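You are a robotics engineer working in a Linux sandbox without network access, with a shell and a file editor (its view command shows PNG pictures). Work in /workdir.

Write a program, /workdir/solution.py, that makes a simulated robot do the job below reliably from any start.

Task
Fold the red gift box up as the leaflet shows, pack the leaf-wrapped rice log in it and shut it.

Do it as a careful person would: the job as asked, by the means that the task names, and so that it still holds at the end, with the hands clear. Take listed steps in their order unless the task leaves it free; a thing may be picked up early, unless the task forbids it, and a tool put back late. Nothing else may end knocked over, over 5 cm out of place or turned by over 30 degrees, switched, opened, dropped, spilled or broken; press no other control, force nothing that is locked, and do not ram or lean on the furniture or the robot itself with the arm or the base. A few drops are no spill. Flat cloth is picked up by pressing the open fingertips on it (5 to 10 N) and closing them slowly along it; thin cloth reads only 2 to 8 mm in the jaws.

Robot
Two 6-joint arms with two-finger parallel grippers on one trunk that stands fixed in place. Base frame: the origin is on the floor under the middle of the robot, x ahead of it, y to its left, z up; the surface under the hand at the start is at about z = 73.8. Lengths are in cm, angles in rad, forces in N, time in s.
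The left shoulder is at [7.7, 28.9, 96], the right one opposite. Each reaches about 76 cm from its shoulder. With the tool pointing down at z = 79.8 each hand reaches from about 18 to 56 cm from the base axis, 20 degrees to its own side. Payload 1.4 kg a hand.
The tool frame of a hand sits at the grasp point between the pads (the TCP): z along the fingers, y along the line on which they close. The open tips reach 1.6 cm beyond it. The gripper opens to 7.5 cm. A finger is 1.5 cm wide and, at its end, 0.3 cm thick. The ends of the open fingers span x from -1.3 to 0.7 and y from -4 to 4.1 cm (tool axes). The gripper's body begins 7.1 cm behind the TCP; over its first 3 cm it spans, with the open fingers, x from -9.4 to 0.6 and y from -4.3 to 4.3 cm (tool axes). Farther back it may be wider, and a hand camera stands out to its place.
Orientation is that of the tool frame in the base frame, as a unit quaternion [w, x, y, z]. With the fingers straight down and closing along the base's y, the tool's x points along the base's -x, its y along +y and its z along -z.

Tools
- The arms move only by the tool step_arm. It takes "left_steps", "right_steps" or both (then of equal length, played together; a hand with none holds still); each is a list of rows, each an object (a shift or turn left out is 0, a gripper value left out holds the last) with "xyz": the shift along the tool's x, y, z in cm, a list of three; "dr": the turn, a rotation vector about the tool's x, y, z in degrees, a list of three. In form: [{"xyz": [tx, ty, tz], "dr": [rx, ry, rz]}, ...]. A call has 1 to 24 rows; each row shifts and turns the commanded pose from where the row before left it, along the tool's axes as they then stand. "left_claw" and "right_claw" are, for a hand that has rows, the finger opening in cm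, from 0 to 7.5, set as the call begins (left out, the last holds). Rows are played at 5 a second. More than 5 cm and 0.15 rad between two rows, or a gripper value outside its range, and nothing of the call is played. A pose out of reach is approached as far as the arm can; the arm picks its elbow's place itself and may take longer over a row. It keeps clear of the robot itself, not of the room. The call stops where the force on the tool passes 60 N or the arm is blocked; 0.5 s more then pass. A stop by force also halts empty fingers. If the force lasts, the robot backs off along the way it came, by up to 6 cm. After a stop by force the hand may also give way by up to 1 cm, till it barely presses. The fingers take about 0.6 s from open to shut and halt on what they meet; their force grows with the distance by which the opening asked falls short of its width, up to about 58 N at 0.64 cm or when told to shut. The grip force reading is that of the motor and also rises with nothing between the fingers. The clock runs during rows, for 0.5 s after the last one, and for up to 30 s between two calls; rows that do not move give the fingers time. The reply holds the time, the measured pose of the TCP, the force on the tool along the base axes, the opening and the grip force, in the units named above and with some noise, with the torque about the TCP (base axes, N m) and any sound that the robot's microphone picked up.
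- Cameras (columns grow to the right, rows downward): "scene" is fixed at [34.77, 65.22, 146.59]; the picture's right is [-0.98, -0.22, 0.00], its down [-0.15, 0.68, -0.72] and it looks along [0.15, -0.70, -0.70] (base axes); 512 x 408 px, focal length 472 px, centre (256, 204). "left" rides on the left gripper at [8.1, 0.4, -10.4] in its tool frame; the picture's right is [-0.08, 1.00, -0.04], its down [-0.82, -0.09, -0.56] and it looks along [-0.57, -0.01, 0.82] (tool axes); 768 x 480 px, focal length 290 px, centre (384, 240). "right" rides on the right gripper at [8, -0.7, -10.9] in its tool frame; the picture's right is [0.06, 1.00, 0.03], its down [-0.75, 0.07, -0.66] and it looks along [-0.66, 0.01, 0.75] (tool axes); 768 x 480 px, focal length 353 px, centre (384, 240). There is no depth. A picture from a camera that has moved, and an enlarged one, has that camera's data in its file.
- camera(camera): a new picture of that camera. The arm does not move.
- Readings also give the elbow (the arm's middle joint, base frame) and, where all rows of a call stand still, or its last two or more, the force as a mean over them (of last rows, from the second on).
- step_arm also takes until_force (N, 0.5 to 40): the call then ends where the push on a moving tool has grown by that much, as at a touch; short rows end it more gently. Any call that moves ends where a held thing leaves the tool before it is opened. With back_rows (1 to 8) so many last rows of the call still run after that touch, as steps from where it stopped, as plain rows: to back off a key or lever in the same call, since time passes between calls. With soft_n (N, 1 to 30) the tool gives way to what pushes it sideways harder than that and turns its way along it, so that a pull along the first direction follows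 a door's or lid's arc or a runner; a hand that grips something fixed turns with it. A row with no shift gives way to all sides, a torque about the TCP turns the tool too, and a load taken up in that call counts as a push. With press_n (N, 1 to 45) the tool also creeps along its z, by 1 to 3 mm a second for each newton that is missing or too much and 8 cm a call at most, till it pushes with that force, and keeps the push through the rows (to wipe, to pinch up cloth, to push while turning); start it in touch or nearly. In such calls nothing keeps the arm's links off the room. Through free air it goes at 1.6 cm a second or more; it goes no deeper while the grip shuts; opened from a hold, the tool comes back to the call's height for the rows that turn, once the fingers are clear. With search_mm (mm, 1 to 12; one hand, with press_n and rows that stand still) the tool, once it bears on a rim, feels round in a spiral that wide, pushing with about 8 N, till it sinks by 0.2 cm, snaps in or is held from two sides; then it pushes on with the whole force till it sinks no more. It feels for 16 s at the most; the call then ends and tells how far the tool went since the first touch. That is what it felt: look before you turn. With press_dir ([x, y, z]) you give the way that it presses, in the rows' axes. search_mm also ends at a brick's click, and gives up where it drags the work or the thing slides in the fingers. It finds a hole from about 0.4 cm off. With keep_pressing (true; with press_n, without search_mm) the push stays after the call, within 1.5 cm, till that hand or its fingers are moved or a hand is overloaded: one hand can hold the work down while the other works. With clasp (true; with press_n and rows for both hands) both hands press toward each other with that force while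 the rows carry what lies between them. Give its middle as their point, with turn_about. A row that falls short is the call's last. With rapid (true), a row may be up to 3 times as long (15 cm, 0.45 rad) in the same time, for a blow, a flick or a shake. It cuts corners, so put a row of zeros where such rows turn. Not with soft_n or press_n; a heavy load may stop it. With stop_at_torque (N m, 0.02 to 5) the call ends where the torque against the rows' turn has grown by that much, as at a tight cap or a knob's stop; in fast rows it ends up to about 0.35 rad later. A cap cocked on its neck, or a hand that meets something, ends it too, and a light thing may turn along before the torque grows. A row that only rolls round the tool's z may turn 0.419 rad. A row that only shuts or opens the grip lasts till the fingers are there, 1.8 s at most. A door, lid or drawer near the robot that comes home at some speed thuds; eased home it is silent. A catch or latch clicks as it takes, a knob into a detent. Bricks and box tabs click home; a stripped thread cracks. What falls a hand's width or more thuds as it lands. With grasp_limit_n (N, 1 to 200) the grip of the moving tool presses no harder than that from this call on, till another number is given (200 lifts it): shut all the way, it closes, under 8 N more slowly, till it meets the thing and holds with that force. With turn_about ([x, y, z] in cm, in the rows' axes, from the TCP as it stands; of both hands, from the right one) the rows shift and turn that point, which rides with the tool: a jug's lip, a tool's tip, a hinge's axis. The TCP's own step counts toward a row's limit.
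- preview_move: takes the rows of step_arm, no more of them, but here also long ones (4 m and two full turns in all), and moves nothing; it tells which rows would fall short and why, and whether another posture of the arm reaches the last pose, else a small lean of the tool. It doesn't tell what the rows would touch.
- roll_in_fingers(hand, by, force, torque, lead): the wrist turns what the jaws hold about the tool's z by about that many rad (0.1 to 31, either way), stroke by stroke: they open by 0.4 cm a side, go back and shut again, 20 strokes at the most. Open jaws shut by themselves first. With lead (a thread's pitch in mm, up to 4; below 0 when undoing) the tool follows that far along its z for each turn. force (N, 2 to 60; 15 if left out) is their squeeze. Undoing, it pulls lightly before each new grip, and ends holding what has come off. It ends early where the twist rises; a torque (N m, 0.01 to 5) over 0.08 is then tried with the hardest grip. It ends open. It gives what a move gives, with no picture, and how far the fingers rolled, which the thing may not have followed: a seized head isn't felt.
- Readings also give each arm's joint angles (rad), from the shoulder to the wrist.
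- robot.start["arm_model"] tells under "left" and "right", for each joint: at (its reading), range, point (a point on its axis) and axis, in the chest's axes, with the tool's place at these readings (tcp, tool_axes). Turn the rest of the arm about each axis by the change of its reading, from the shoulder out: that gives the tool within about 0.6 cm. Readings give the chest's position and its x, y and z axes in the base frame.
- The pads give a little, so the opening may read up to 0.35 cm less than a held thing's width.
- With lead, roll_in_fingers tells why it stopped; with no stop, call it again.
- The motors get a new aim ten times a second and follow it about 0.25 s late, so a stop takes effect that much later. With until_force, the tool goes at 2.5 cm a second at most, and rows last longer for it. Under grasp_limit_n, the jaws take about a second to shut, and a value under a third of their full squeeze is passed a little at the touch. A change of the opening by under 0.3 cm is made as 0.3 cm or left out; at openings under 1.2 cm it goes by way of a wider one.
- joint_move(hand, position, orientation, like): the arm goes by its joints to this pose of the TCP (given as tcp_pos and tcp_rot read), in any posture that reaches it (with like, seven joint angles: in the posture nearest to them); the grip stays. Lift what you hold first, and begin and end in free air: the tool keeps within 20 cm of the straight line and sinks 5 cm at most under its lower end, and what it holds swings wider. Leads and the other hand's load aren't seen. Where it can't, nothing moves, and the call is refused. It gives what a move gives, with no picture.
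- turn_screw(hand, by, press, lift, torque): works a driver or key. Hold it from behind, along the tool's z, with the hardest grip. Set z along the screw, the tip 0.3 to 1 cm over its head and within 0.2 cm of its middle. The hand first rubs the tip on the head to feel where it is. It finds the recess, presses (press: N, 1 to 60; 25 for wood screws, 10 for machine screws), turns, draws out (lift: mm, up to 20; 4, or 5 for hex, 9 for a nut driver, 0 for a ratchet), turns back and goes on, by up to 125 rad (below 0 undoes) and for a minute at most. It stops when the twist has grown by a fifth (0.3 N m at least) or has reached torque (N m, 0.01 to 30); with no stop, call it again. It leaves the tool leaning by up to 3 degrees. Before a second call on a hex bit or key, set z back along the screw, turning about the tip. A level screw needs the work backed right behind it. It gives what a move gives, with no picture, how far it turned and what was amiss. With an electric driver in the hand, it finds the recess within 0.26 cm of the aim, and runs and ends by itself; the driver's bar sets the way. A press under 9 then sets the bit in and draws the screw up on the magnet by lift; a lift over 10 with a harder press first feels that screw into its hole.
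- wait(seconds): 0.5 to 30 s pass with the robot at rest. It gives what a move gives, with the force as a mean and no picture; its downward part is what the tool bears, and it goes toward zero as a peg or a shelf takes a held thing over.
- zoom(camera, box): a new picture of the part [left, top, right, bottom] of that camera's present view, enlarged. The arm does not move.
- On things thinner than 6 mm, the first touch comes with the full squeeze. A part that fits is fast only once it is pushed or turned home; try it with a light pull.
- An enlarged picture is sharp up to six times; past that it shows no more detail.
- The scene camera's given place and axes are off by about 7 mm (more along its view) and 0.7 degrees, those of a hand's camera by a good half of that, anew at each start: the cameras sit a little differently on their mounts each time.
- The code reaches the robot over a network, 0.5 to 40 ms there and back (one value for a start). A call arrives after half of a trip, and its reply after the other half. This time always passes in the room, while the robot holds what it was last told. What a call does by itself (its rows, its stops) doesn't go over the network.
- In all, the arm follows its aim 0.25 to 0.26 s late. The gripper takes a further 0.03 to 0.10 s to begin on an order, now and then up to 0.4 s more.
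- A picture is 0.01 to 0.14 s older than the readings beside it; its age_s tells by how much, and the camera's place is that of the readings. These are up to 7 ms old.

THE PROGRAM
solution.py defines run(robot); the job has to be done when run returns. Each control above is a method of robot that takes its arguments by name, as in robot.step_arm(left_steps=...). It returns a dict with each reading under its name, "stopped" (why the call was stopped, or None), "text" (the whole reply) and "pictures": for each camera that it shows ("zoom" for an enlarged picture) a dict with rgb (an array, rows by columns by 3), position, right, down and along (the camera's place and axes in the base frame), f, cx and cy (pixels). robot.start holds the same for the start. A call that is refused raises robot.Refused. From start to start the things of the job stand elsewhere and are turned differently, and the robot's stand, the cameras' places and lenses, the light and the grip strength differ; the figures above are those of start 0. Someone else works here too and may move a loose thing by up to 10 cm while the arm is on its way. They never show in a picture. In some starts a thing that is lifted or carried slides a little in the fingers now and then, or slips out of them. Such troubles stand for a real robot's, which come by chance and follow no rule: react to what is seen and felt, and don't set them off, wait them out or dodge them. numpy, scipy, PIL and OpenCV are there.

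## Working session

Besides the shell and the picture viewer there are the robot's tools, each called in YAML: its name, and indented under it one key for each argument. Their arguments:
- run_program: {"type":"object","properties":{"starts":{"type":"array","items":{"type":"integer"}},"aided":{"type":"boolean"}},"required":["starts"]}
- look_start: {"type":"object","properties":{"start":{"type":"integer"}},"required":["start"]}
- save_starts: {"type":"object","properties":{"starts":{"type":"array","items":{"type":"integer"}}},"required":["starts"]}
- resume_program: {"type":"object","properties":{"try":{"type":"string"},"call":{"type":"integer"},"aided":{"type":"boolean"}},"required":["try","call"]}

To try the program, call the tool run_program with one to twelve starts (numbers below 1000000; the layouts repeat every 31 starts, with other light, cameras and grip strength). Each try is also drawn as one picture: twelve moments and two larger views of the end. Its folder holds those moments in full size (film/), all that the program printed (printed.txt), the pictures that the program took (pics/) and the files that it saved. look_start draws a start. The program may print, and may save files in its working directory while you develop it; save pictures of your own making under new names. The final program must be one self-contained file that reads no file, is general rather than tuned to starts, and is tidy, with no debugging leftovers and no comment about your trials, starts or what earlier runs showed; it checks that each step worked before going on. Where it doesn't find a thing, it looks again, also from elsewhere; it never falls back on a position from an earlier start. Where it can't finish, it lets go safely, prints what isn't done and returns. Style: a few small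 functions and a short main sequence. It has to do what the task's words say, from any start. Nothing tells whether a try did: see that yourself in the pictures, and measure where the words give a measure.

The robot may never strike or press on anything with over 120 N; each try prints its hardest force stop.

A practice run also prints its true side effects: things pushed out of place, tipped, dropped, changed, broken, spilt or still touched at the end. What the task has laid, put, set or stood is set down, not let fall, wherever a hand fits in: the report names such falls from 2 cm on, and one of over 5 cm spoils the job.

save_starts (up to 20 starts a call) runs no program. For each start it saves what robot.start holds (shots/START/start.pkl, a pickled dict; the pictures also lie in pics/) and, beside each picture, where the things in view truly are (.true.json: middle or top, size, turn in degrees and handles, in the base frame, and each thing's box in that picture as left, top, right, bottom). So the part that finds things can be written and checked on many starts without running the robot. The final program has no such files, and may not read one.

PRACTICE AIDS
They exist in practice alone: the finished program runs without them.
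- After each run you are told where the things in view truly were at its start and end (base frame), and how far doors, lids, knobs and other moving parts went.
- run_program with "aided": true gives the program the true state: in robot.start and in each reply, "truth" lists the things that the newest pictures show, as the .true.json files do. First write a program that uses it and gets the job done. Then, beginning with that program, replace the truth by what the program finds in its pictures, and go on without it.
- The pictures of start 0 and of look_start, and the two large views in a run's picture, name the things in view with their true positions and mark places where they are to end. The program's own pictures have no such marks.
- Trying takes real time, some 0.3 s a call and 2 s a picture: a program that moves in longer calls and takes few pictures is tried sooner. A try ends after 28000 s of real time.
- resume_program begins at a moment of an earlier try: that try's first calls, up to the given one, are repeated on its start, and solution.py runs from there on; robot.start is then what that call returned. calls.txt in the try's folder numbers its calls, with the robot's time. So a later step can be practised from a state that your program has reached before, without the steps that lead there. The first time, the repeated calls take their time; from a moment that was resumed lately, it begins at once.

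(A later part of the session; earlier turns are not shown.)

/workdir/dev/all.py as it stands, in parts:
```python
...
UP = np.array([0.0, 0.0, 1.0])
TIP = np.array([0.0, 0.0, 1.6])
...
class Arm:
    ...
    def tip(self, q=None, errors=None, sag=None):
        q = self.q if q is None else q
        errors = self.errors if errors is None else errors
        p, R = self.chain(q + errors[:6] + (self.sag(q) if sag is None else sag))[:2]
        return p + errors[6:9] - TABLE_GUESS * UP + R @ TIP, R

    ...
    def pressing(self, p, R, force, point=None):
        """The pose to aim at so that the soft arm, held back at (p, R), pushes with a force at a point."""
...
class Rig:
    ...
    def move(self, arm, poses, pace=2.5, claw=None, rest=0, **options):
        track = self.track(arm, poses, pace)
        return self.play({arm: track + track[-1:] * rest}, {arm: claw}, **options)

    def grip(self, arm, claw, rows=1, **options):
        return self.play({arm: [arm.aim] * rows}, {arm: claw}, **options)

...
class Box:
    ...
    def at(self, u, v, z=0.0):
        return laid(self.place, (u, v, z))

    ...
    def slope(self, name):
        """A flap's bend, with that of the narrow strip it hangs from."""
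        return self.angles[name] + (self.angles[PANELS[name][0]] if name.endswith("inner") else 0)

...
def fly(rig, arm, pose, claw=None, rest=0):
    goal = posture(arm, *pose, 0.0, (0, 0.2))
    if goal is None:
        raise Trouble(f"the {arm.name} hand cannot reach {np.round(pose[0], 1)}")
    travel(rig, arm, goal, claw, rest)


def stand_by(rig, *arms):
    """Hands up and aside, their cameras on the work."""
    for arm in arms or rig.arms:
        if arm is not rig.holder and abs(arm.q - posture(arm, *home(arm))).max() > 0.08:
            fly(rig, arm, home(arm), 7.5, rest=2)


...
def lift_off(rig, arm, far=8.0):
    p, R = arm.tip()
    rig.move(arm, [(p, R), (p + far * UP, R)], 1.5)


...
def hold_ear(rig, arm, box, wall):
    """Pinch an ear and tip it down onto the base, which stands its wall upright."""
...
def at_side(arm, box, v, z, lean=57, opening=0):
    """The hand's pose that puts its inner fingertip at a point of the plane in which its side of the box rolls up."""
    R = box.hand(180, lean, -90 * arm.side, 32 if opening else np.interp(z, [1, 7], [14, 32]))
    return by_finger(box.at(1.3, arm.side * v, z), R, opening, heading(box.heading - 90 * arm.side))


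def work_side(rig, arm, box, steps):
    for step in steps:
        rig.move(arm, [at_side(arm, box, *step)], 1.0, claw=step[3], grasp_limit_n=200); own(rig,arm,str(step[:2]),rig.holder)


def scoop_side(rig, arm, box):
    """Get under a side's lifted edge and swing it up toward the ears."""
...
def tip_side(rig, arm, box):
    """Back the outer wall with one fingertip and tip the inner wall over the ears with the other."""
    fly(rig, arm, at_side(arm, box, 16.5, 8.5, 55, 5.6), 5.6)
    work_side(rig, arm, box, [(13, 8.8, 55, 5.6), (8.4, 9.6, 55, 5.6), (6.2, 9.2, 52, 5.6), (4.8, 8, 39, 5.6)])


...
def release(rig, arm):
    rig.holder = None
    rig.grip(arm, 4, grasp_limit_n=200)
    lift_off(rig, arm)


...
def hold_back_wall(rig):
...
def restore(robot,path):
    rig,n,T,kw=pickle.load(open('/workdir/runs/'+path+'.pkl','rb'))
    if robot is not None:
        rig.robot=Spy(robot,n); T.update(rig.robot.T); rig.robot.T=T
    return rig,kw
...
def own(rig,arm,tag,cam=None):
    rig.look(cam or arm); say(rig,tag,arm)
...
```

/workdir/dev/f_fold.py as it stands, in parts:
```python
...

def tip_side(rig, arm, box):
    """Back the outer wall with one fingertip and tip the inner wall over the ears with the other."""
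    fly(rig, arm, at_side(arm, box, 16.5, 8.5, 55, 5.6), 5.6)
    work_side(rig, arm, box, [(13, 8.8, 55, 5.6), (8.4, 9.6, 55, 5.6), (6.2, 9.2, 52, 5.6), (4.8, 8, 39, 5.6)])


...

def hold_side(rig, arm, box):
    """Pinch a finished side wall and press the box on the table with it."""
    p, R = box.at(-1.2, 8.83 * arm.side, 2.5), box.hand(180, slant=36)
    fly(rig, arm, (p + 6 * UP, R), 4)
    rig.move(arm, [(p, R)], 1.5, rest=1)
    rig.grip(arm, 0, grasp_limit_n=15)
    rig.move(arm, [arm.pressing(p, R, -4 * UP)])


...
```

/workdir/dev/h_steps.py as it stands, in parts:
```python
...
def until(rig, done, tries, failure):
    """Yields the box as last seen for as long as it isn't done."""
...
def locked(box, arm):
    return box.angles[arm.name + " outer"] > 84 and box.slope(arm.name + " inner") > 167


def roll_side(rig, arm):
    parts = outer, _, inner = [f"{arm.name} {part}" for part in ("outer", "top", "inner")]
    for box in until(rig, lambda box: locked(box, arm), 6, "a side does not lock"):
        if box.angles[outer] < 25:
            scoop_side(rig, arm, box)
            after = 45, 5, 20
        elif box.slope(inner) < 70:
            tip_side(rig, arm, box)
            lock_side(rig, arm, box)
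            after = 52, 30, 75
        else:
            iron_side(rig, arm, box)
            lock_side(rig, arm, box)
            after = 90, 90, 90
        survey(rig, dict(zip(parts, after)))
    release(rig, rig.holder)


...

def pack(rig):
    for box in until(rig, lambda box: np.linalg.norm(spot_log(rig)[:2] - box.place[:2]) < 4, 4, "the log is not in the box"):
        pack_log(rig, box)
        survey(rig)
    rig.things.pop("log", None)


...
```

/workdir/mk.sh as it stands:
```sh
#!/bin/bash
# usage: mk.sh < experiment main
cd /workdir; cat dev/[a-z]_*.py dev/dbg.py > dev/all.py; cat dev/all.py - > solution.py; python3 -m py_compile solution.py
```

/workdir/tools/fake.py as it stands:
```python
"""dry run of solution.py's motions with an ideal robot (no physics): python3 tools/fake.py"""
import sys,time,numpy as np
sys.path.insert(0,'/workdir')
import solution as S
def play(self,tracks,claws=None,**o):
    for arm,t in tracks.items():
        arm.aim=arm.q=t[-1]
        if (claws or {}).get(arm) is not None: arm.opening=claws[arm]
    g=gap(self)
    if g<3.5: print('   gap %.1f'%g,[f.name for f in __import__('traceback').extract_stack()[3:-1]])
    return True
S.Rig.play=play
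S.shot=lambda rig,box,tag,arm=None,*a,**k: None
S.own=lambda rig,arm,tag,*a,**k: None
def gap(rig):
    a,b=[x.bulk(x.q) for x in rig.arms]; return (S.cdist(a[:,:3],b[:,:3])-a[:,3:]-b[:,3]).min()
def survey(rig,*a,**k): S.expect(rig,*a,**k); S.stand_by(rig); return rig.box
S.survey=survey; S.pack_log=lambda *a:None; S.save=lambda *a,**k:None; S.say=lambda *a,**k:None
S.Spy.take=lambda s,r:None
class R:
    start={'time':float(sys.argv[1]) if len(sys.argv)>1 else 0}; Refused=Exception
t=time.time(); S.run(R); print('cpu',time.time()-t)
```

View /tmp/m.png

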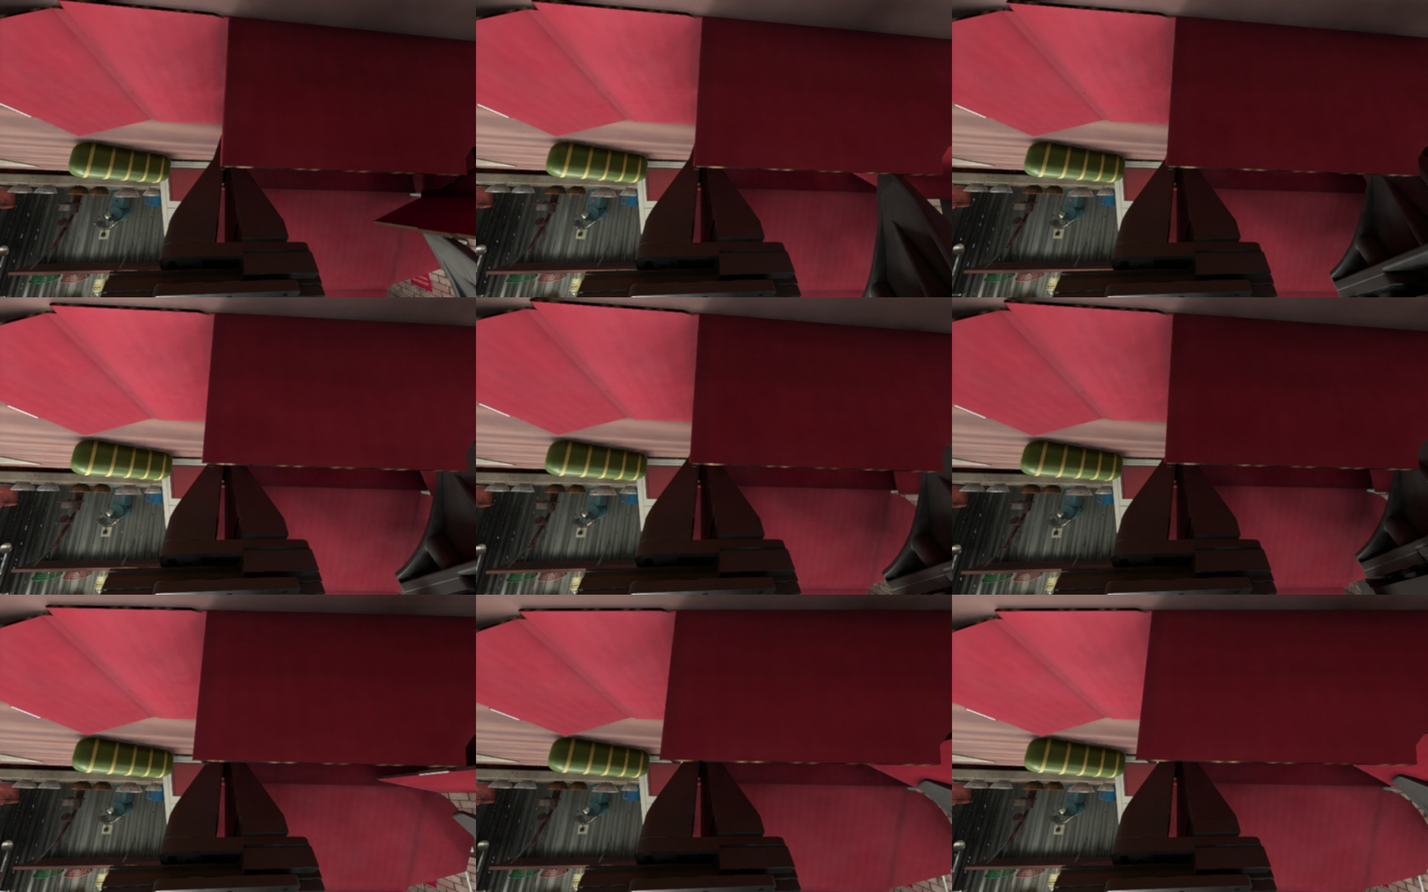

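```bash
cd /workdir
cat > /tmp/main.py <<'E'
def stroke(rig,arm,box,N,F,other):
    rig.move(arm, [at_side(arm, box, 8.5, 2.4, 0, 0.7)], 0.4, claw=0, grasp_limit_n=N, rest=5); own(rig,arm,'shut N%d %.2f'%(N,arm.opening),other)
    if rig.holder:
        release(rig,other); stand_by(rig,other); own(rig,arm,'alone',other)
    for lean,z,f in ((-5,2.4,N/4),(-10,2.3,N/3),(-15,2.1,F/2),(-20,1.8,F),(-25,1.5,F)):
        gap=0.55+(5.9-z)*np.sin(np.radians(max(-lean-N/5,0)))
        rig.move(arm,[arm.pressing(*at_side(arm,box,8.55,z,lean,gap),-f*UP)],0.5); 
        own(rig,arm,'lean %d is %.0f gap %.2f/%.2f'%(lean,np.degrees(np.arcsin(arm.tip()[1][2,1])),gap,arm.opening),other)
    work_side(rig, arm, box, [(8,2.4,0,1.5)][:0])
    rig.move(arm,[at_side(arm,box,8,2.4,0,1.6)],1.0,claw=1.6); own(rig,arm,'open',other)
@guarded
def run(robot):
    rig=restore(robot,'082_start9/fold_ears')[0]; rig.edge=(-0.2,36); RIG[:]=[rig]
    hold_ear(rig, rig.right, rig.box, "front")
    release(rig, rig.right)
    survey(rig, {"front": 87})
    hold_back_wall(rig)
    arm=rig.left; scoop_side(rig,arm,rig.box)
    box=survey(rig,{'left outer':45,'left top':5,'left inner':20})
    tip_side(rig,arm,box)
    work_side(rig, arm, box, [(4.2, 5.8, 14, 5.2), (4.6, 4.2, 4, 4.7), (5.5, 2.5, 2, 3.8), (6.4, 1.4, 0, 2.9), (7.4, 2, 0, 1.8)])
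    for N,F in ((8,12),(16,18),(28,22)):
        stroke(rig,arm,box,N,F,rig.right)
    work_side(rig, arm, box, [(4.8, 2.5, 5, 7.5)])
    lift_off(rig, arm)
    survey(rig,{'left outer':90,'left top':90,'left inner':90})
E
./mk.sh < /tmp/main.py; python3 tools/fake.py | tail -32 | cut -c1-150
```

```text
cpu 0.45424461364746094
```

```bash
cd /workdir; cat tools/fake.py; cat log.txt 2>/dev/null | tail -30 | cut -c1-150; cat mk.sh
```

```text
"""dry run of solution.py's motions with an ideal robot (no physics): python3 tools/fake.py"""
import sys,time,numpy as np
sys.path.insert(0,'/workdir')
import solution as S
def play(self,tracks,claws=None,**o):
    for arm,t in tracks.items():
        arm.aim=arm.q=t[-1]
        if (claws or {}).get(arm) is not None: arm.opening=claws[arm]
    g=gap(self)
    if g<3.5: print('   gap %.1f'%g,[f.name for f in __import__('traceback').extract_stack()[3:-1]])
    return True
S.Rig.play=play
S.shot=lambda rig,box,tag,arm=None,*a,**k: None
S.own=lambda rig,arm,tag,*a,**k: None
def gap(rig):
    a,b=[x.bulk(x.q) for x in rig.arms]; return (S.cdist(a[:,:3],b[:,:3])-a[:,3:]-b[:,3]).min()
def survey(rig,*a,**k): S.expect(rig,*a,**k); S.stand_by(rig); return rig.box
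S.survey=survey; S.pack_log=lambda *a:None; S.save=lambda *a,**k:None; S.say=lambda *a,**k:None
S.Spy.take=lambda s,r:None
class R:
    start={'time':float(sys.argv[1]) if len(sys.argv)>1 else 0}; Refused=Exception
t=time.time(); S.run(R); print('cpu',time.time()-t)
#!/bin/bash
# usage: mk.sh < experiment main
cd /workdir; cat dev/[a-z]_*.py dev/dbg.py > dev/all.py; cat dev/all.py - > solution.py; python3 -m py_compile solution.py
```

resume_program:
  try: "082_start9"
  call: 450
  aided: true

```text
start 9: the program ran to its end; ended at 1043 s after 110 calls; force stops 0; side effects: none; picture: runs/084_start9/film.png
truly, at the start (base frame, cm): red gift box middle [34.0, 15.9, 75.0], turned -149.0 degrees; leaf-wrapped rice log middle [39.8, -15.7, 77.1], turned 148.0 degrees; red gift box inside top [34.2, 15.6, 75.1], turned -149.0 degrees; filter chamber middle [34.9, -42.4, 77.5], turned -50.0 degrees; red gift box front wall middle [29.9, 22.7, 75.0], turned to -0.0 degrees (shut 90.0, open 0.0); red gift box left front ear middle [39.4, 28.3, 75.0], turned to -0.0 degrees (shut 90.0, open 0.0); red gift box left outer wall middle [44.2, 22.1, 75.0], turned to -0.0 degrees (shut 90.0, open 0.0); red gift box back wall middle [38.1, 9.1, 75.0], turned to -0.1 degrees (shut 90.0, open 0.0); glass with sweet milk middle [29.9, -57.3, 78.9], turned -107.0 degrees; red gift box left wall top middle [46.8, 23.7, 75.0], turned to -0.0 degrees (shut 90.0, open 0.0); red gift box right front ear middle [20.5, 16.8, 75.0], turned to -0.0 degrees (shut 90.0, open 0.0); red gift box right outer wall middle [23.8, 9.7, 75.0], turned to -0.0 degrees (shut 90.0, open 0.0); red gift box left back ear middle [47.5, 15.0, 75.1], turned to -0.0 degrees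 (shut 90.0, open 0.0); red gift box left inner wall middle [49.4, 25.3, 75.0], turned to -0.0 degrees (shut 90.0, open 0.0); red gift box right back ear middle [28.6, 3.5, 75.0], turned to -0.0 degrees (shut 90.0, open 0.0); red gift box right wall top middle [21.1, 8.1, 75.0], turned to -0.0 degrees (shut 90.0, open 0.0)
truly, at the end (base frame, cm): red gift box middle [42.4, 2.6, 75.0], turned -91.0 degrees; leaf-wrapped rice log middle [61.5, -18.9, 77.1], turned 144.0 degrees; red gift box inside top [42.8, 2.6, 75.1], turned -91.0 degrees; red gift box left wall top middle [42.6, 15.2, 79.8], turned to 38.0 degrees (shut 90.0, open 0.0); red gift box left inner wall middle [42.5, 12.5, 80.9], turned to 72.3 degrees (shut 90.0, open 0.0); red gift box left front ear middle [39.5, 11.5, 77.8], turned to 89.5 degrees (shut 90.0, open 0.0); red gift box right inner wall middle [42.2, -15.3, 76.0], turned to 18.6 degrees (shut 90.0, open 0.0); filter chamber middle [34.9, -42.4, 77.5], turned -50.0 degrees; red gift box left outer wall middle [42.5, 13.4, 77.3], turned to 51.8 degrees (shut 90.0, open 0.0); red gift box left lid wing middle [51.5, 12.8, 84.9], turned to 0.4 degrees (shut 90.0, open 0.0); red gift box right front ear middle [39.3, -6.3, 77.8], turned to 88.9 degrees (shut 90.0, open 0.0); red gift box right wall top middle [42.2, -12.4, 75.1], turned to 0.5 degrees (shut 90.0, open 0.0); red gift box left back ear middle [45.9, 11.5, 78.1], turned to 86.8 degrees (shut 90.0, open 0.0); red gift box right lid wing middle [51.2, -7.9, 84.9], turned to 0.1 degrees (shut 90.0, open 0.0); red gift box right outer wall middle [42.3, -9.4, 75.1], turned to 0.4 degrees (shut 90.0, open 0.0); red gift box front wall middle [37.2, 2.7, 77.9], turned to 88.0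 degrees (shut 90.0, open 0.0)
truly, parts that move: red gift box front wall turns from 90 (shut) to 0 (open) degrees: -0 at the start, -0 to 92.2 on the way, 88 at the end; red gift box left front ear turns from 90 (shut) to 0 (open) degrees: -0 at the start, -0 to 98.3 on the way, 89.5 at the end; red gift box left outer wall turns from 90 (shut) to 0 (open) degrees: -0 at the start, -0 to 90.5 on the way, 51.8 at the end; red gift box back wall turns from 90 (shut) to 0 (open) degrees: -0.1 at the start, -0.1 to 92.2 on the way, 80 at the end; red gift box left wall top turns from 90 (shut) to 0 (open) degrees: -0 at the start, -0 to 80.1 on the way, 38 at the end; red gift box right front ear turns from 90 (shut) to 0 (open) degrees: -0 at the start, -0 to 93.7 on the way, 88.9 at the end; red gift box right outer wall turns from 90 (shut) to 0 (open) degrees: -0 at the start, -0.2 to 2 on the way, 0.4 at the end; red gift box left back ear turns from 90 (shut) to 0 (open) degrees: -0 at the start, -0 to 92 on the way, 86.8 at the end
```

```bash
cd /workdir; cut -c1-200 runs/084_start9/log.txt | sed 's/aim \[[^]]*\]//' | tail -n +14
```

```text
#499 (4.6, 4.2) tip [45.07  9.58  4.39]  F [-5.  5. -0.] box [42.9, 2.9, 75.0] 1 t0 tL=16 iL=101
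#501 (5.5, 2.5) tip [45.07 10.12  2.59]  F [ 2. -0.  2.] box [42.9, 2.8, 75.0] 2 t0 eFL=91 eBR=92 oL=88 tL=14 iL=127
#503 (6.4, 1.4) tip [45.   10.45  1.62]  F [-3.  2.  2.] box [42.9, 2.7, 75.0] 2 t0 eFL=90 eBL=90 oL=90 iL=139
#505 (7.4, 2) tip [44.48 11.02  1.87]  F [ 3. -4. -2.] box [42.7, 2.6, 75.1] 4 t0 eBR=93 tL=34 iL=133
#507 shut N8 0.59 tip [44.68 11.62  2.12]  F [ 0. -1. -2.] box [42.8, 2.8, 75.1] 3 t1 eBR=92 tL=55 iL=125
#511 alone tip [44.68 11.63  2.12]  F [ 2.  0. -1.] box [42.6, 2.8, 75.3] 1 t1 
#513 lean -5 is 4 gap 0.76/0.63 tip [44.61 11.35  2.28]  F [-2.  3.  2.] box [42.5, 2.7, 75.3] 1 t1 iL=124
#515 lean -10 is 7 gap 1.08/0.78 tip [44.76 10.76  2.42]  F [-1.  2.  3.] box [42.5, 2.0, 75.3] 0 t2 oR=2
#517 lean -15 is 11 gap 1.43/1.18 tip [44.66 10.49  1.78]  F [0. 0. 6.] box [42.6, 1.6, 75.0] 0 t0 
#519 lean -20 is 14 gap 1.84/1.52 tip [44.65 10.5   1.59]  F [-1.  2. 12.] box [42.6, 1.5, 75.0] 0 t0 
#521 lean -25 is 19 gap 2.30/1.89 tip [44.78 10.46  1.57]  F [-0.  2. 12.] box [42.7, 1.3, 75.0] 0 t0 tL=56
   !! 522 stopped in row 4 (left hand): the held thing left the tool; the commanded pose is now the  stopped in row 4 (left hand): the held thing left the tool; the commanded pose is now the measured 
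#525 open tip [44.72 11.62  2.3 ]  F [ 4. -4. -2.] box [41.9, 3.4, 76.1] -2 t7 B=82 tL=46 iL=123
#527 shut N16 0.55 tip [44.88 11.43  2.47]  F [ 1. -0.  0.] box [42.4, 2.7, 76.6] 1 t15 tL=55 iL=124
#529 lean -5 is 3 gap 0.66/0.59 tip [44.75 10.79  2.24]  F [-0.  1.  3.] box [42.4, 2.1, 76.4] 1 t15 tL=56
#531 lean -10 is 5 gap 0.98/0.67 tip [45.23  9.92  2.55]  F [-2.  2.  4.] box [42.8, 1.2, 76.5] 0 t13 tL=57 iL=123
#533 lean -15 is 6 gap 1.33/0.85 tip [45.33  8.9   1.96]  F [-2.  1.  8.] box [43.3, -0.1, 76.2] 1 t13 tL=61 iL=119
#535 lean -20 is 9 gap 1.74/1.07 tip [45.31  8.39  1.08]  F [-2.  2. 13.] box [43.7, -0.6, 75.6] 1 t6 tL=70 iL=110
#537 lean -25 is 13 gap 2.18/1.52 tip [45.37  8.46  0.92]  F [-2.  3. 15.] box [43.8, -0.7, 75.4] 2 t4 tL=80 iL=100
#539 open tip [44.68 11.71  2.26]  F [ 6. -4. -4.] box [42.3, 3.4, 76.4] 1 t14 B=81 lid=-24 eBL=89 tL=59 iL=110
#541 shut N28 0.55 tip [44.85 11.36  2.56]  F [-0.  1.  1.] box [42.6, 2.7, 76.7] 1 t14 eBL=90 tL=61 iL=118
#543 lean -5 is 2 gap 0.55/0.59 tip [44.6  10.63  2.05]  F [-1.  2.  5.] box [42.4, 1.9, 76.3] 1 t15 tL=63 iL=117
#545 lean -10 is 4 gap 0.83/0.63 tip [44.91  9.45  1.91]  F [-0.  2.  7.] box [42.8, 0.7, 76.3] 0 t14 tL=64 iL=116
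#547 lean -15 is 4 gap 1.17/0.67 tip [45.35  8.1   1.83]  F [-1.  2.  8.] box [43.4, -0.8, 76.2] 1 t13 tL=65 iL=115
#549 lean -20 is 5 gap 1.57/0.70 tip [45.95  6.85  1.58]  F [-2.  3. 18.] box [44.3, -2.0, 76.1] 2 t12 B=82 tL=66 iL=114
#551 lean -25 is 6 gap 2.01/0.78 tip [46.95  5.6   1.39]  F [-1.  3. 17.] box [45.5, -3.4, 75.9] 3 t10 tL=68 iL=112
#553 open tip [44.75 11.57  2.32]  F [ 0. -2. -4.] box [42.7, 3.2, 76.3] 1 t14 B=81 eBL=89 tL=59 iL=111
#555 (4.8, 2.5) tip [44.79 11.33  2.14]  F [ 1. -2. -1.] box [42.4, 3.0, 75.0] -1 t0 B=80 eBL=87 oL=54 tL=38 iL=72
#560 survey [43.2  2.3] -1  {} box [42.4, 2.6, 75.0] -1 t0 oL=52
```

```bash
cd /workdir; grep -n -A22 "def crease_side" bak/081/f_fold.py | cut -c1-220; for s in 13; do awk '/SAVED fold_ears/{f=1} f' runs/082_start$s/log.txt | sed 's/aim \[[^]]*\]//; s/tip \[[^]]*\]//' | cut -c1-130 | head -78; done
```

```text
182:def crease_side(rig, arm, box):
183-    """Scoop a side up against the ears and iron its top strip flat on them."""
184-    holder = rig.arms[arm is rig.left]
185-    edge = 15.27 + 5.53 * np.cos(np.radians(box.slope(arm.name + " inner")))
186-    fly(rig, arm, at_side(arm, box, edge + 1.2, 5), 0)
187-    way = [(edge + 1.2, 0.1), (edge - 1.8, 0), (edge - 2, 2.5), (18, 5), (16.3, 7.2), (14.4, 8.5), (12.4, 9.3), (10, 9)]
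188-    rig.move(arm, [at_side(arm, box, *step) for step in way], 1.0); own(rig,arm,'up',holder)
189-    for step in ((9.3, 7), (8.5, 6.6), (7.6, 6.0)):
190-        rig.move(arm, [at_side(arm, box, *step)], 0.7); own(rig,arm,str(step),holder)
191-    rig.move(arm, [arm.pressing(*at_side(arm, box, 6.8, 5.5), -5 * UP)], 0.7, rest=15); own(rig,arm,'iron',holder)
192-    rig.move(arm, [at_side(arm, box, *step) for step in ((8, 7), (13, 8), (16, 6))], 1.0); own(rig,arm,'back',holder)
193-
194-
195-def lock_side(rig, arm, box):
196-    """Tip the inner wall over the ears with the jaws open, squeeze it home and stroke it down into its slot."""
197-    holder = rig.arms[arm is rig.left]
198-    for step in ((13, 9.3, 55, 5.6), (10.4, 9.4, 55, 5.6), (8.4, 9.6, 55, 5.6), (6.2, 9.2, 52, 5.6), (4.8, 8, 39, 5.6), (4.2, 5.8, 14, 5.2),
199-                 (4.6, 4.2, 4, 4.7), (5.5, 2.5, 2, 3.8), (6.4, 1.4, 0, 2.9), (7.4, 2, 0, 1.8)):
200-        rig.move(arm, [at_side(arm, box, *step)], 1.0, claw=step[3])
201-        if step[1]<9: own(rig,arm,str(step[:2]),holder)
202-    rig.move(arm, [at_side(arm, box, 8.5, 2.2, 0, 0.7)], 0.4, claw=0, grasp_limit_n=30, rest=3); own(rig,arm,'shut %.2f'%arm.opening,holder)
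203-    rig.move(arm, [arm.pressing(*at_side(arm, box, 8.5, 1, 0, 0.7), -12 * UP)], 0.4, claw=0, grasp_limit_n=4, rest=3); own(rig,arm,'slide %.2f g%.0f'%(arm.opening,rig.reply[arm.name+'_grip_force']),holder)
204-    rig.move(arm, [at_side(arm, box, 4.8, 2.5, 5, 7.5)], claw=7.5, grasp_limit_n=200); own(rig,arm,'open %.2f'%arm.opening,holder)
SAVED fold_ears call 364
#374 survey [41.4  3. ] -0  {} box [42.4, 4.2, 74.8] 1 t0 F=88 B=67? lid=-31?
#379 pressed   F [-4. -4.  5.] box [41.8, 4.1, 74.8] 0 t0 B=92 eBR=89
#383 eased   F [-3. -3.  5.] box [41.7, 4.0, 74.8] 0 t0 B=89 eBR=88
#386 survey [40.7  3. ] -1  {eBR:88>93} box [41.7, 4.0, 74.8] 0 t0 
#391 pressed   F [-4.  2.  4.] box [41.7, 4.2, 74.9] -1 t1 F=92 B=90 eFL=90 eBL=94
#395 eased   F [3. 0. 6.] box [41.8, 4.2, 74.8] -2 t0 F=90 B=89 eFL=89 eBR=87
#401 up   F [-1.  2.  2.] box [40.6, 3.4, 74.8] 7 t0 F=88? lid=-36? eBR=95 oL=74 tL=6 iL=18
#403 (9.3, 7)   F [-1.  1.  2.] box [40.4, 3.3, 74.8] 7 t0 eBR=96 oL=82 tL=3 iL=13
#405 (8.5, 6.6)   F [1. 2. 1.] box [40.2, 3.1, 74.8] 9 t0 eFL=90 eBR=98 oL=90 tL=2 iL=12
#407 (7.6, 6.0)   F [-3.  3.  4.] box [40.4, 2.6, 74.8] 9 t0 eFL=91 eBR=99
#409 iron   F [0. 2. 1.] box [40.3, 2.2, 74.8] 11 t0 eFL=92 eBR=100 oL=82
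#411 back   F [-2.  0.  2.] box [40.2, 2.1, 74.8] 11 t0 eBR=101 oL=45
#417 (4.8, 8)   F [ 0.  1. -1.] box [40.1, 2.0, 74.8] 12 t0 eBR=102 oL=90 tL=28 iL=29
#419 (4.2, 5.8)   F [-1.  6.  3.] box [40.3, 2.1, 74.8] 11 t0 eBR=101 oL=82 tL=80 iL=31 wL=4
#421 (4.6, 4.2)   F [-3.  1.  2.] box [40.5, 2.0, 74.8] 10 t0 eBL=92 eBR=100 oL=87 tL=84 iL=46 wL=5
#423 (5.5, 2.5)   F [ 4. -3.  3.] box [40.5, 2.2, 74.8] 9 t0 eFL=90 eBL=91 oL=89 tL=101 iL=54
#425 (6.4, 1.4)   F [-1.  0.  3.] box [40.6, 2.5, 74.8] 8 t0 eBL=90 eBR=98 iL=63 wL=2
#427 (7.4, 2)   F [ 4. -3. -2.] box [40.4, 2.9, 74.9] 9 t0 eFL=89 eBL=89 tL=83 iL=87 wL=3
#429 shut 0.62   F [ 4. -3. -3.] box [40.8, 4.0, 75.1] 4 t1 eBR=93 oL=90 tL=76 iL=104 oR=2 wL=4
   !! 430  heard: click
#431 slide 0.70 g5   F [ 1.  0. 12.] box [40.7, 4.0, 74.8] 4 t0 eFL=90 eBL=90 tL=88 iL=92 wL=3
#433 open 7.46   F [ 6. -3. -3.] box [40.8, 3.5, 74.8] 5 t0 eBL=89 eBR=94 tL=87 wL=5
#438 survey [40.6  2.9] 3 OFF[ 0.79  0.56 -0.01] {F:88>81 iL:179>186 eFR:98>106 wR:0>-8} box [40.8, 3.5, 74.8] 5 t0 
SAVED roll_left call 440
#448 survey [39.6  3.1] 3  {} box [40.5, 4.3, 74.9] 4 t1 eBL=90 tL=88 iL=93
#452 up   F [-2. -4.  3.] box [40.4, 4.3, 74.9] 4 t1 oR=69 tR=8 iR=36
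#454 (9.3, 7)   F [ 4. -2.  2.] box [40.4, 4.3, 74.9] 4 t1 oR=65 tR=14 iR=67
#456 (8.5, 6.6)   F [-1. -2.  3.] box [40.4, 4.3, 74.9] 4 t1 oR=70 iR=78
#458 (7.6, 6.0)   F [ 4. -1. -1.] box [40.4, 4.3, 74.9] 4 t1 oR=78 tR=13 iR=86
#460 iron   F [ 0. -1.  6.] box [40.4, 4.3, 74.9] 3 t0 F=89 eFR=106 oR=81 tR=11 iR=106
#462 back   F [-2.  0.  2.] box [40.2, 4.3, 74.8] 3 t0 eFR=102 oR=44 tR=2 iR=60
#468 (4.8, 8)   F [-2. -2. -2.] box [40.2, 4.3, 74.8] 3 t0 oR=89 iR=66
#470 (4.2, 5.8)   F [-1. -1. -0.] box [40.2, 4.3, 74.8] 3 t0 oR=90 tR=7 iR=92
#472 (4.6, 4.2)   F [-4. -3.  1.] box [40.2, 4.3, 74.8] 3 t0 tR=9 iR=107
#474 (5.5, 2.5)   F [-0.  1.  1.] box [40.3, 4.4, 74.8] 3 t0 eFR=94 eBR=93 oR=89 tR=10 iR=130
#476 (6.4, 1.4)   F [-0. -1.  1.] box [40.2, 4.5, 74.8] 3 t0 eFR=92 eBR=92 iL=92 oR=90 iR=141
#478 (7.4, 2)   F [ 1.  3. -1.] box [40.2, 4.5, 74.8] 3 t0 eFR=90 eBR=90 tR=38 iR=130
#480 shut 0.55   F [3. 2. 0.] box [40.2, 4.3, 74.9] 3 t0 tR=55 iR=124
#482 slide 0.62 g6   F [-0.  1. 15.] box [40.1, 4.3, 74.8] 3 t0 tR=57 iR=122
#484 open 7.48   F [ 6.  6. -3.] box [40.2, 4.4, 74.8] 3 t0 eFR=89 eBR=89 oR=84 tR=35 iR=94
#489 survey [39.3  3.2] 3  {eFR:89>100} box [40.2, 4.4, 74.8] 4 t0 oR=52 tR=30? iR=73
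#496 (4.8, 8)   F [-6. -2.  0.] box [40.3, 4.4, 74.8] 4 t0 oR=89
#498 (4.2, 5.8)   F [-7. -6.  0.] box [40.3, 4.4, 74.8] 4 t0 eFR=90 eBR=90 oR=84
#500 (4.6, 4.2)   F [-4. -3.  1.] box [40.3, 4.4, 74.8] 4 t0 oR=86 tR=34 iR=87
#502 (5.5, 2.5)   F [-6. -5.  2.] box [40.3, 4.4, 74.8] 4 t0 oR=87 tR=40 iR=104
#504 (6.4, 1.4)   F [-2. -2.  1.] box [40.3, 4.4, 74.8] 4 t0 oR=89 tR=43 iR=112
#506 (7.4, 2)   F [ 2.  3. -0.] box [40.3, 4.5, 74.8] 4 t0 oR=90 tR=45 iR=123
#508 shut 0.55   F [-1.  1.  0.] box [40.3, 4.4, 74.8] 4 t0 tR=55 iR=125
#510 slide 0.62 g6   F [-2.  0. 13.] box [40.2, 4.3, 74.8] 4 t0 tR=61 iR=118
#512 open 7.50   F [-2. -2. -2.] box [40.4, 4.3, 74.8] 4 t0 eFR=89 eBR=89 oR=85 tR=37 iR=96
#517 survey [39.4  3.1] 3  {} box [40.3, 4.3, 74.8] 4 t0 oR=52 tR=32? iR=73
#524 (4.8, 8)   F [-5. -2.  1.] box [40.3, 4.5, 74.8] 4 t0 oR=87
#526 (4.2, 5.8)   F [-7. -6.  1.] box [40.3, 4.5, 74.8] 4 t0 oR=82
#528 (4.6, 4.2)   F [-6. -8.  1.] box [40.3, 4.5, 74.8] 4 t0 oR=84 tR=36 iR=85
#530 (5.5, 2.5)   F [1. 0. 2.] box [40.3, 4.5, 74.8] 4 t0 oR=87 tR=42 iR=102
#532 (6.4, 1.4)   F [-2. -2.  1.] box [40.3, 4.4, 74.8] 4 t0 oR=88 tR=45 iR=110
#534 (7.4, 2)   F [ 2.  1. -2.] box [40.3, 4.6, 74.8] 4 t0 eFR=90 eBR=90 oR=90 tR=47 iR=121
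#536 shut 0.55   F [2. 2. 1.] box [40.3, 4.3, 74.8] 4 t0 tR=55 iR=125
#538 slide 0.62 g7   F [ 0.  1. 14.] box [40.3, 4.2, 74.8] 4 t0 tR=63 iR=117
#540 open 7.48   F [ 1.  3. -3.] box [40.5, 4.3, 74.9] 5 t0 eFR=89 eBR=89 oR=87 tR=40 iR=100
#545 survey [39.5  3.1] 3  {} box [40.4, 4.3, 74.8] 4 t0 oR=52 tR=34? iR=73
Trouble in roll_right: a side does not lock
   at [('roll_right', 1506), ('roll_side', 1472), ('until', 1378)]
#551 survey [38.3  3.5] 6  {eFR:89>92} box [39.3, 4.6, 74.8] 7 t0 tL=87
#561 survey [41.5  2.7] -1  {} box [42.3, 3.8, 74.8] 0 t0 F=90 lid=-35? oR=51
#568 survey [41.1  2.8] -0  {} box [42.0, 3.9, 74.8] 0 t0 tL=88 iL=93
#575 (4.8, 8)   F [-1. -1.  2.] box [42.1, 4.2, 74.8] 1 t0 eFR=90 eBR=90 iL=92 oR=90 tR=48 iR=72
#577 (4.2, 5.8)   F [-8. -6.  4.] box [42.1, 4.2, 74.8] 1 t0 tR=55
#579 (4.6, 4.2)   F [-3. -2.  8.] box [42.1, 4.2, 74.8] 1 t0 tR=81 iR=74
#581 (5.5, 2.5)   F [-4. -0.  4.] box [41.8, 3.6, 74.8] 0 t0 eFR=89 eBL=89 eBR=89 oR=89 tR=83 iR=82
#583 (6.4, 1.4)   F [-2.  1.  5.] box [41.7, 3.4, 74.8] 0 t0 eFL=89 tR=77 iR=88
#585 (7.4, 2)   F [2. 4. 0.] box [41.7, 3.3, 74.8] 0 t0 tR=71 iR=93
#587 shut 0.00   F [ 0.  2. -1.] box [41.6, 3.2, 74.9] -1 t0 tR=64 iR=101
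#589 slide 0.00 g0   F [-1.  4.  8.] box [41.4, 2.8, 74.8] -1 t0 tR=82 iR=78
#591 open 7.41   F [-1.  7. -0.] box [41.4, 1.4, 75.2] 0 t2 oR=88 tR=55 iR=96
#596 survey [40.5  1.2] -1  {oL:90>101} box [41.5, 2.8, 74.9] -1 t1 eFL=90 tL=89 oR=52 tR=44? iR=71
#603 (4.8, 8)   F [-1. -2.  2.] box [41.8, 3.7, 74.8] 0 t0 eBL=90 oR=81 tR=56 iR=63
```

```bash
cd /workdir; python3 - <<'E'
s=open('/tmp/main.py').read()
a=s.index('def stroke'); b=s.index('@guarded')
s=s[:a]+'''def stroke(rig,arm,box,N,F,other):
    rig.move(arm, [at_side(arm, box, 8.5, 3, 0, 0.7)], 0.4, claw=0, grasp_limit_n=N, rest=5); own(rig,arm,'shut N%d %.2f'%(N,arm.opening),other)
    for f in np.arange(6,F+1,6):
        rig.move(arm,[arm.pressing(*at_side(arm,box,8.5,arm.tip()[0][2],0,0.7),-f*UP)],0.8); 
        own(rig,arm,'F %d lean %.0f gap %.2f g%.0f'%(f,np.degrees(np.arcsin(arm.tip()[1][2,1])),arm.opening,rig.reply['left_grip_force']),other)
        if arm.tip()[0][2]<0.7: break
    rig.move(arm,[at_side(arm,box,8.5,0.5,0,0.7)],1.5)
    rig.grip(arm,1.8)
    rig.move(arm,[at_side(arm,box,7.5,3,0,1.8)],1.0); own(rig,arm,'open',other)
'''+s[b:].replace('((8,12),(16,18),(28,22))','((10,30),(18,42),(10,30))')
open('/tmp/main.py','w').write(s)
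E
./mk.sh < /tmp/main.py; python3 tools/fake.py | tail -32 | cut -c1-150
```

```text
cpu 0.2835061550140381
```

resume_program:
  try: "082_start9"
  call: 450
  aided: true

```text
start 9: the program ran to its end; ended at 1034 s after 102 calls; force stops 0; side effects: gift box right back ear is still touched; picture: runs/085_start9/film.png
truly, at the start (base frame, cm): red gift box middle [34.0, 15.9, 75.0], turned -149.0 degrees; leaf-wrapped rice log middle [39.8, -15.7, 77.1], turned 148.0 degrees; red gift box inside top [34.2, 15.6, 75.1], turned -149.0 degrees; filter chamber middle [34.9, -42.4, 77.5], turned -50.0 degrees; red gift box front wall middle [29.9, 22.7, 75.0], turned to -0.0 degrees (shut 90.0, open 0.0); red gift box left front ear middle [39.4, 28.3, 75.0], turned to -0.0 degrees (shut 90.0, open 0.0); red gift box left outer wall middle [44.2, 22.1, 75.0], turned to -0.0 degrees (shut 90.0, open 0.0); red gift box back wall middle [38.1, 9.1, 75.0], turned to -0.1 degrees (shut 90.0, open 0.0); glass with sweet milk middle [29.9, -57.3, 78.9], turned -107.0 degrees; red gift box left wall top middle [46.8, 23.7, 75.0], turned to -0.0 degrees (shut 90.0, open 0.0); red gift box right front ear middle [20.5, 16.8, 75.0], turned to -0.0 degrees (shut 90.0, open 0.0); red gift box right outer wall middle [23.8, 9.7, 75.0], turned to -0.0 degrees (shut 90.0, open 0.0); red gift box left back ear middle [47.5, 15.0, 75.1], turned to -0.0 degrees (shut 90.0, open 0.0); red gift box left inner wall middle [49.4, 25.3, 75.0], turned to -0.0 degrees (shut 90.0, open 0.0); red gift box right back ear middle [28.6, 3.5, 75.0], turned to -0.0 degrees (shut 90.0, open 0.0); red gift box right wall top middle [21.1, 8.1, 75.0], turned to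 -0.0 degrees (shut 90.0, open 0.0)
truly, at the end (base frame, cm): red gift box middle [43.4, 3.1, 75.1], turned -90.0 degrees; leaf-wrapped rice log middle [61.5, -18.9, 77.1], turned 144.0 degrees; red gift box inside top [43.8, 3.1, 75.2], turned -90.0 degrees; red gift box right back ear middle [46.3, -5.7, 77.7], turned to 90.1 degrees (shut 90.0, open 0.0); red gift box right front ear middle [40.4, -5.8, 77.8], turned to 89.5 degrees (shut 90.0, open 0.0); red gift box right outer wall middle [43.4, -8.8, 75.1], turned to 0.6 degrees (shut 90.0, open 0.0); red gift box right wall top middle [43.4, -11.9, 75.1], turned to 0.7 degrees (shut 90.0, open 0.0); red gift box right lid wing middle [50.4, -7.3, 85.5], turned to 0.1 degrees (shut 90.0, open 0.0); red gift box back wall middle [48.5, 3.1, 77.9], turned to 90.6 degrees (shut 90.0, open 0.0); red gift box right inner wall middle [43.4, -14.8, 76.1], turned to 18.9 degrees (shut 90.0, open 0.0); red gift box front wall middle [38.2, 3.1, 77.9], turned to 88.4 degrees (shut 90.0, open 0.0); red gift box lid middle [50.3, 3.1, 85.4], turned to -22.9 degrees (shut 90.0, open 0.0); red gift box left back ear middle [46.3, 12.0, 77.7], turned to 89.1 degrees (shut 90.0, open 0.0); red gift box tuck flap middle [52.7, 3.1, 92.5], turned to 11.6 degrees (shut 90.0, open 0.0); red gift box left front ear middle [40.5, 11.9, 77.8], turned to 89.9 degrees (shut 90.0, open 0.0); red gift box left inner wall middle [43.4, 13.2, 81.1], turned to 74.8 degrees (shut 90.0, open 0.0)
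truly, parts that move: red gift box front wall turns from 90 (shut) to 0 (open) degrees: -0 at the start, -0 to 92.2 on the way, 88.4 at the end; red gift box left front ear turns from 90 (shut) to 0 (open) degrees: -0 at the start, -0 to 98.3 on the way, 89.9 at the end; red gift box left outer wall turns from 90 (shut) to 0 (open) degrees: -0 at the start, -0 to 90.5 on the way, 51.8 at the end; red gift box back wall turns from 90 (shut) to 0 (open) degrees: -0.1 at the start, -0.1 to 92.2 on the way, 90.6 at the end; red gift box left wall top turns from 90 (shut) to 0 (open) degrees: -0 at the start, -0 to 56.9 on the way, 30.9 at the end; red gift box right front ear turns from 90 (shut) to 0 (open) degrees: -0 at the start, -0 to 93.7 on the way, 89.5 at the end; red gift box right outer wall turns from 90 (shut) to 0 (open) degrees: -0 at the start, -0 to 1.3 on the way, 0.6 at the end; red gift box left back ear turns from 90 (shut) to 0 (open) degrees: -0 at the start, -0 to 92.1 on the way, 89.1 at the end
```

```bash
cd /workdir; cut -c1-200 runs/085_start9/log.txt | sed 's/aim \[[^]]*\]//' | tail -n +17
```

```text
#505 (7.4, 2) tip [44.14 10.9   1.97]  F [ 0. -2. -4.] box [42.7, 2.6, 75.0] 5 t0 tL=30 iL=134
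#507 shut N10 0.59 tip [44.03 11.79  2.58]  F [ 1. -2. -3.] box [42.7, 3.0, 75.3] 4 t1 tL=54 iL=125
#509 F 6 lean -0 gap 0.59 g13 tip [43.65 11.66  2.08]  F [2. 0. 5.] box [42.6, 3.0, 75.1] 5 t0 eBR=95
#511 F 12 lean -0 gap 0.59 g12 tip [43.58 11.71  1.67]  F [-0.  1. 13.] box [42.6, 3.0, 75.0] 5 t0 eBR=94 tL=55 iL=124
#513 F 18 lean -0 gap 0.59 g12 tip [43.24 11.81  0.41]  F [-0. -1. 14.] box [42.6, 3.0, 75.0] 5 t0 tL=56
#517 open tip [44.17 11.21  2.95]  F [-1.  2. -4.] box [42.9, 3.2, 75.3] 2 t2 B=91 eBR=92 tL=43 iL=120
#519 shut N18 0.55 tip [44.07 11.78  2.65]  F [ 2. -2.  1.] box [42.9, 2.9, 75.1] 3 t1 B=90 tL=55 iL=124
#521 F 6 lean 0 gap 0.55 g22 tip [43.85 11.62  2.48]  F [-3.  3. 10.] box [42.9, 2.9, 75.1] 3 t1 eBR=93 iL=125
#523 F 12 lean -0 gap 0.55 g22 tip [43.69 11.58  2.32]  F [ 0.  1. 13.] box [42.9, 2.9, 75.0] 3 t0 eBR=92
#525 F 18 lean 0 gap 0.59 g19 tip [43.51 11.78  1.95]  F [-1. -1. 19.] box [42.9, 2.9, 75.0] 3 t0 iL=124
#527 F 24 lean 0 gap 0.59 g19 tip [43.14 11.87  0.6 ]  F [ 2. -2. 20.] box [42.9, 2.9, 75.0] 3 t0 tL=57 iL=123
#531 open tip [44.19 11.22  2.93]  F [-2.  3. -3.] box [43.2, 3.1, 75.3] 1 t2 B=92 eBR=91 tL=45 iL=118
#533 shut N10 0.55 tip [44.12 11.78  2.71]  F [ 2. -3.  0.] box [43.1, 2.9, 75.1] 1 t1 B=91 eBR=92 tL=55 iL=125
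#535 F 6 lean 0 gap 0.55 g15 tip [43.96 11.73  2.57]  F [ 1. -1.  6.] box [43.1, 2.9, 75.1] 1 t1 
#537 F 12 lean 0 gap 0.59 g13 tip [43.75 11.68  2.23]  F [-0. -0. 12.] box [43.1, 2.9, 75.0] 1 t0 B=90 iL=124
#539 F 18 lean 0 gap 0.59 g13 tip [43.19 11.68  0.81]  F [ 2. -0. 13.] box [43.1, 2.9, 75.0] 2 t0 tL=56
#541 F 24 lean 0 gap 0.59 g13 tip [42.54 11.86 -0.21]  F [-1.  1. 26.] box [43.0, 2.9, 75.0] 2 t0 tL=57 iL=123
#545 open tip [43.99 11.19  2.88]  F [ 2. -2. -3.] box [43.4, 3.1, 75.2] 0 t1 B=92 eBR=90 tL=44 iL=119
#547 (4.8, 2.5) tip [44.33 11.51  2.04]  F [-1. -1.  0.] box [43.4, 3.1, 75.1] 0 t0 B=90 eBL=89 oL=54 tL=31 iL=75
#552 survey [43.9  2.6] -0  {eFL:90>80} box [43.4, 3.1, 75.1] 0 t0 B=91 oL=52?
```

```bash
cd /workdir; cat tools/ed.py
python3 - <<'E'
import sys; sys.path.insert(0,'tools')
from ed import *
import re
s=open('dev/f_fold.py').read()
a=s.index('def tip_side'); b=s.index('def hold_side')
s=s[:a]+'''def turn_side_in(rig, arm, box):
    """Back the outer wall with one fingertip, swing the inner wall down over the ears with the other, and squeeze."""
    high = 8.4 if box.slope(arm.name + " inner") > 70 else 9.6
    fly(rig, arm, at_side(arm, box, 16.5, high - 1.1, 55, 5.6), 5.6)
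    work_side(rig, arm, box, [(13, high - 0.8, 55, 5.6), (8.4, high, 55, 5.6), (6.2, high - 0.4, 52, 5.6), (4.8, high / 2 + 3.2, 39, 5.6),
                              (4.2, 5.8, 14, 5.2), (4.6, 4.2, 4, 4.7), (5.5, 2.5, 2, 3.8), (6.4, 1.6, 0, 2.9), (7.5, 2, 0, 1.8)])
    rig.move(arm, [at_side(arm, box, 8.55, 2.2, 0, 0.6)], 0.4, claw=0, grasp_limit_n=20, rest=5); own(rig,arm,'shut %.2f'%arm.opening,rig.holder)


def lock_side(rig, arm, box, squeeze):
    """Rock the squeezing jaws inward: the inner fingertip drags the inner wall down until its tab clicks into the base."""
    for lean in np.arange(0, 33, 4):
        p, R = at_side(arm, box, 8.55, 2, -lean, 0.6 + 3.9 * np.sin(np.radians(lean)))
        rig.move(arm, [arm.pressing(p, R, -0.6 * squeeze * UP, box.at(1.3, max(8.8 - lean, 2.3) * arm.side, 2))], 0.5); click="click" in rig.reply["text"]; own(rig,arm,'lean %d is %.0f gap %.2f g%.0f'%(lean,np.degrees(np.arcsin(arm.tip()[1][2,1])),arm.opening,rig.reply[arm.name+'_grip_force']),rig.arms[arm is rig.left])
        if click:
            break
    rig.move(arm, [arm.pressing(*at_side(arm, box, 8.5, 1, 0, 0.7), -10 * UP)], 1.0, claw=0, grasp_limit_n=4, rest=3); own(rig,arm,'slide %.2f'%arm.opening,rig.arms[arm is rig.left])
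    rig.move(arm, [at_side(arm, box, 5, 2.5, 3, 7.5)], 1.0, claw=7.5, grasp_limit_n=200)
    lift_off(rig, arm)


'''+s[b:]
open('dev/f_fold.py','w').write(s)
s=open('dev/h_steps.py').read()
a=s.index('def roll_side'); b=s.index('def pack(')
s=s[:a]+'''def roll_side(rig, arm, steady):
    parts = outer, _, _ = [f"{arm.name} {part}" for part in ("outer", "top", "inner")]
    squeezes = iter((20, 28, 36, 36, 36))
    for _ in until(rig, lambda box: locked(box, arm), 5, "a side does not lock"):
        steady(rig)
        if rig.box.angles[outer] < 25:
            scoop_side(rig, arm, rig.box)
            survey(rig, dict(zip(parts, (45, 5, 20))))
        else:
            turn_side_in(rig, arm, rig.box)
            holder = rig.holder
            release(rig, holder)
            stand_by(rig, holder)
            lock_side(rig, arm, rig.box, next(squeezes))
            survey(rig, dict.fromkeys(parts, 90))


def hold_back_wall(rig):
    for box in until(rig, lambda box: rig.holder and box.angles["back"] > 85, 4, "the back wall could not be held upright"):
        if rig.holder:
            release(rig, rig.holder)
            box = survey(rig, {"back": 78})
        hold_ear(rig, rig.right, box, "back")
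        rig.holder = rig.right
        survey(rig, {"back": 89, "right back ear": 90})


def hold_left_side(rig):
    if not rig.holder:
        hold_side(rig, rig.left, rig.box)
        rig.holder = rig.left
        survey(rig)


def roll_left(rig):
    hold_ear(rig, rig.right, rig.box, "front")
    release(rig, rig.right)
    survey(rig, {"front": 87})
    roll_side(rig, rig.left, hold_back_wall)


def roll_right(rig):
    roll_side(rig, rig.right, hold_left_side)


'''+s[b:]
open('dev/h_steps.py','w').write(s)
E
printf '@guarded\ndef run(robot): stages(robot,"082_start9/fold_ears")\n' > /tmp/main.py; ./mk.sh < /tmp/main.py; python3 tools/fake.py | uniq -c| tail -32 | cut -c1-150
```

```text
def sub(f,a,b,n=1):
    f='/workdir/dev/'+f; s=open(f).read(); assert a in s,(f,a); open(f,'w').write(s.replace(a,b) if n==0 else s.replace(a,b,n))
def fn(f,name,new):
    """replace a whole top-level function or method"""
    import re
    f='/workdir/dev/'+f; s=open(f).read(); m=re.search(r'^( *)def %s\(.*\n(?:(?:\1 .*)?\n)*'%name,s+'\n',re.M); assert m,name
    old=m.group(0).rstrip('\n'); open(f,'w').write(s.replace(old,new.strip('\n')))
      1    gap 3.4 ['stages', 'carry_out', 'roll_right', 'roll_side', 'turn_side_in', 'work_side', 'move']
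      1 Trouble in pack: type object 'R' has no attribute 'camera'
      1    at [('pack', 1527), ('until', 1385), ('<lambda>', 1527), ('spot_log', 902), ('overview', 288), ('f', 1593)]
      1 Trouble in pack: type object 'R' has no attribute 'camera'
      1    at [('pack', 1527), ('until', 1385), ('<lambda>', 1527), ('spot_log', 902), ('overview', 288), ('f', 1593)]
      1 Trouble in pack: type object 'R' has no attribute 'camera'
      1    at [('pack', 1527), ('until', 1385), ('<lambda>', 1527), ('spot_log', 902), ('overview', 288), ('f', 1593)]
      1 GAVE UP
      1 cpu 0.5717873573303223
```

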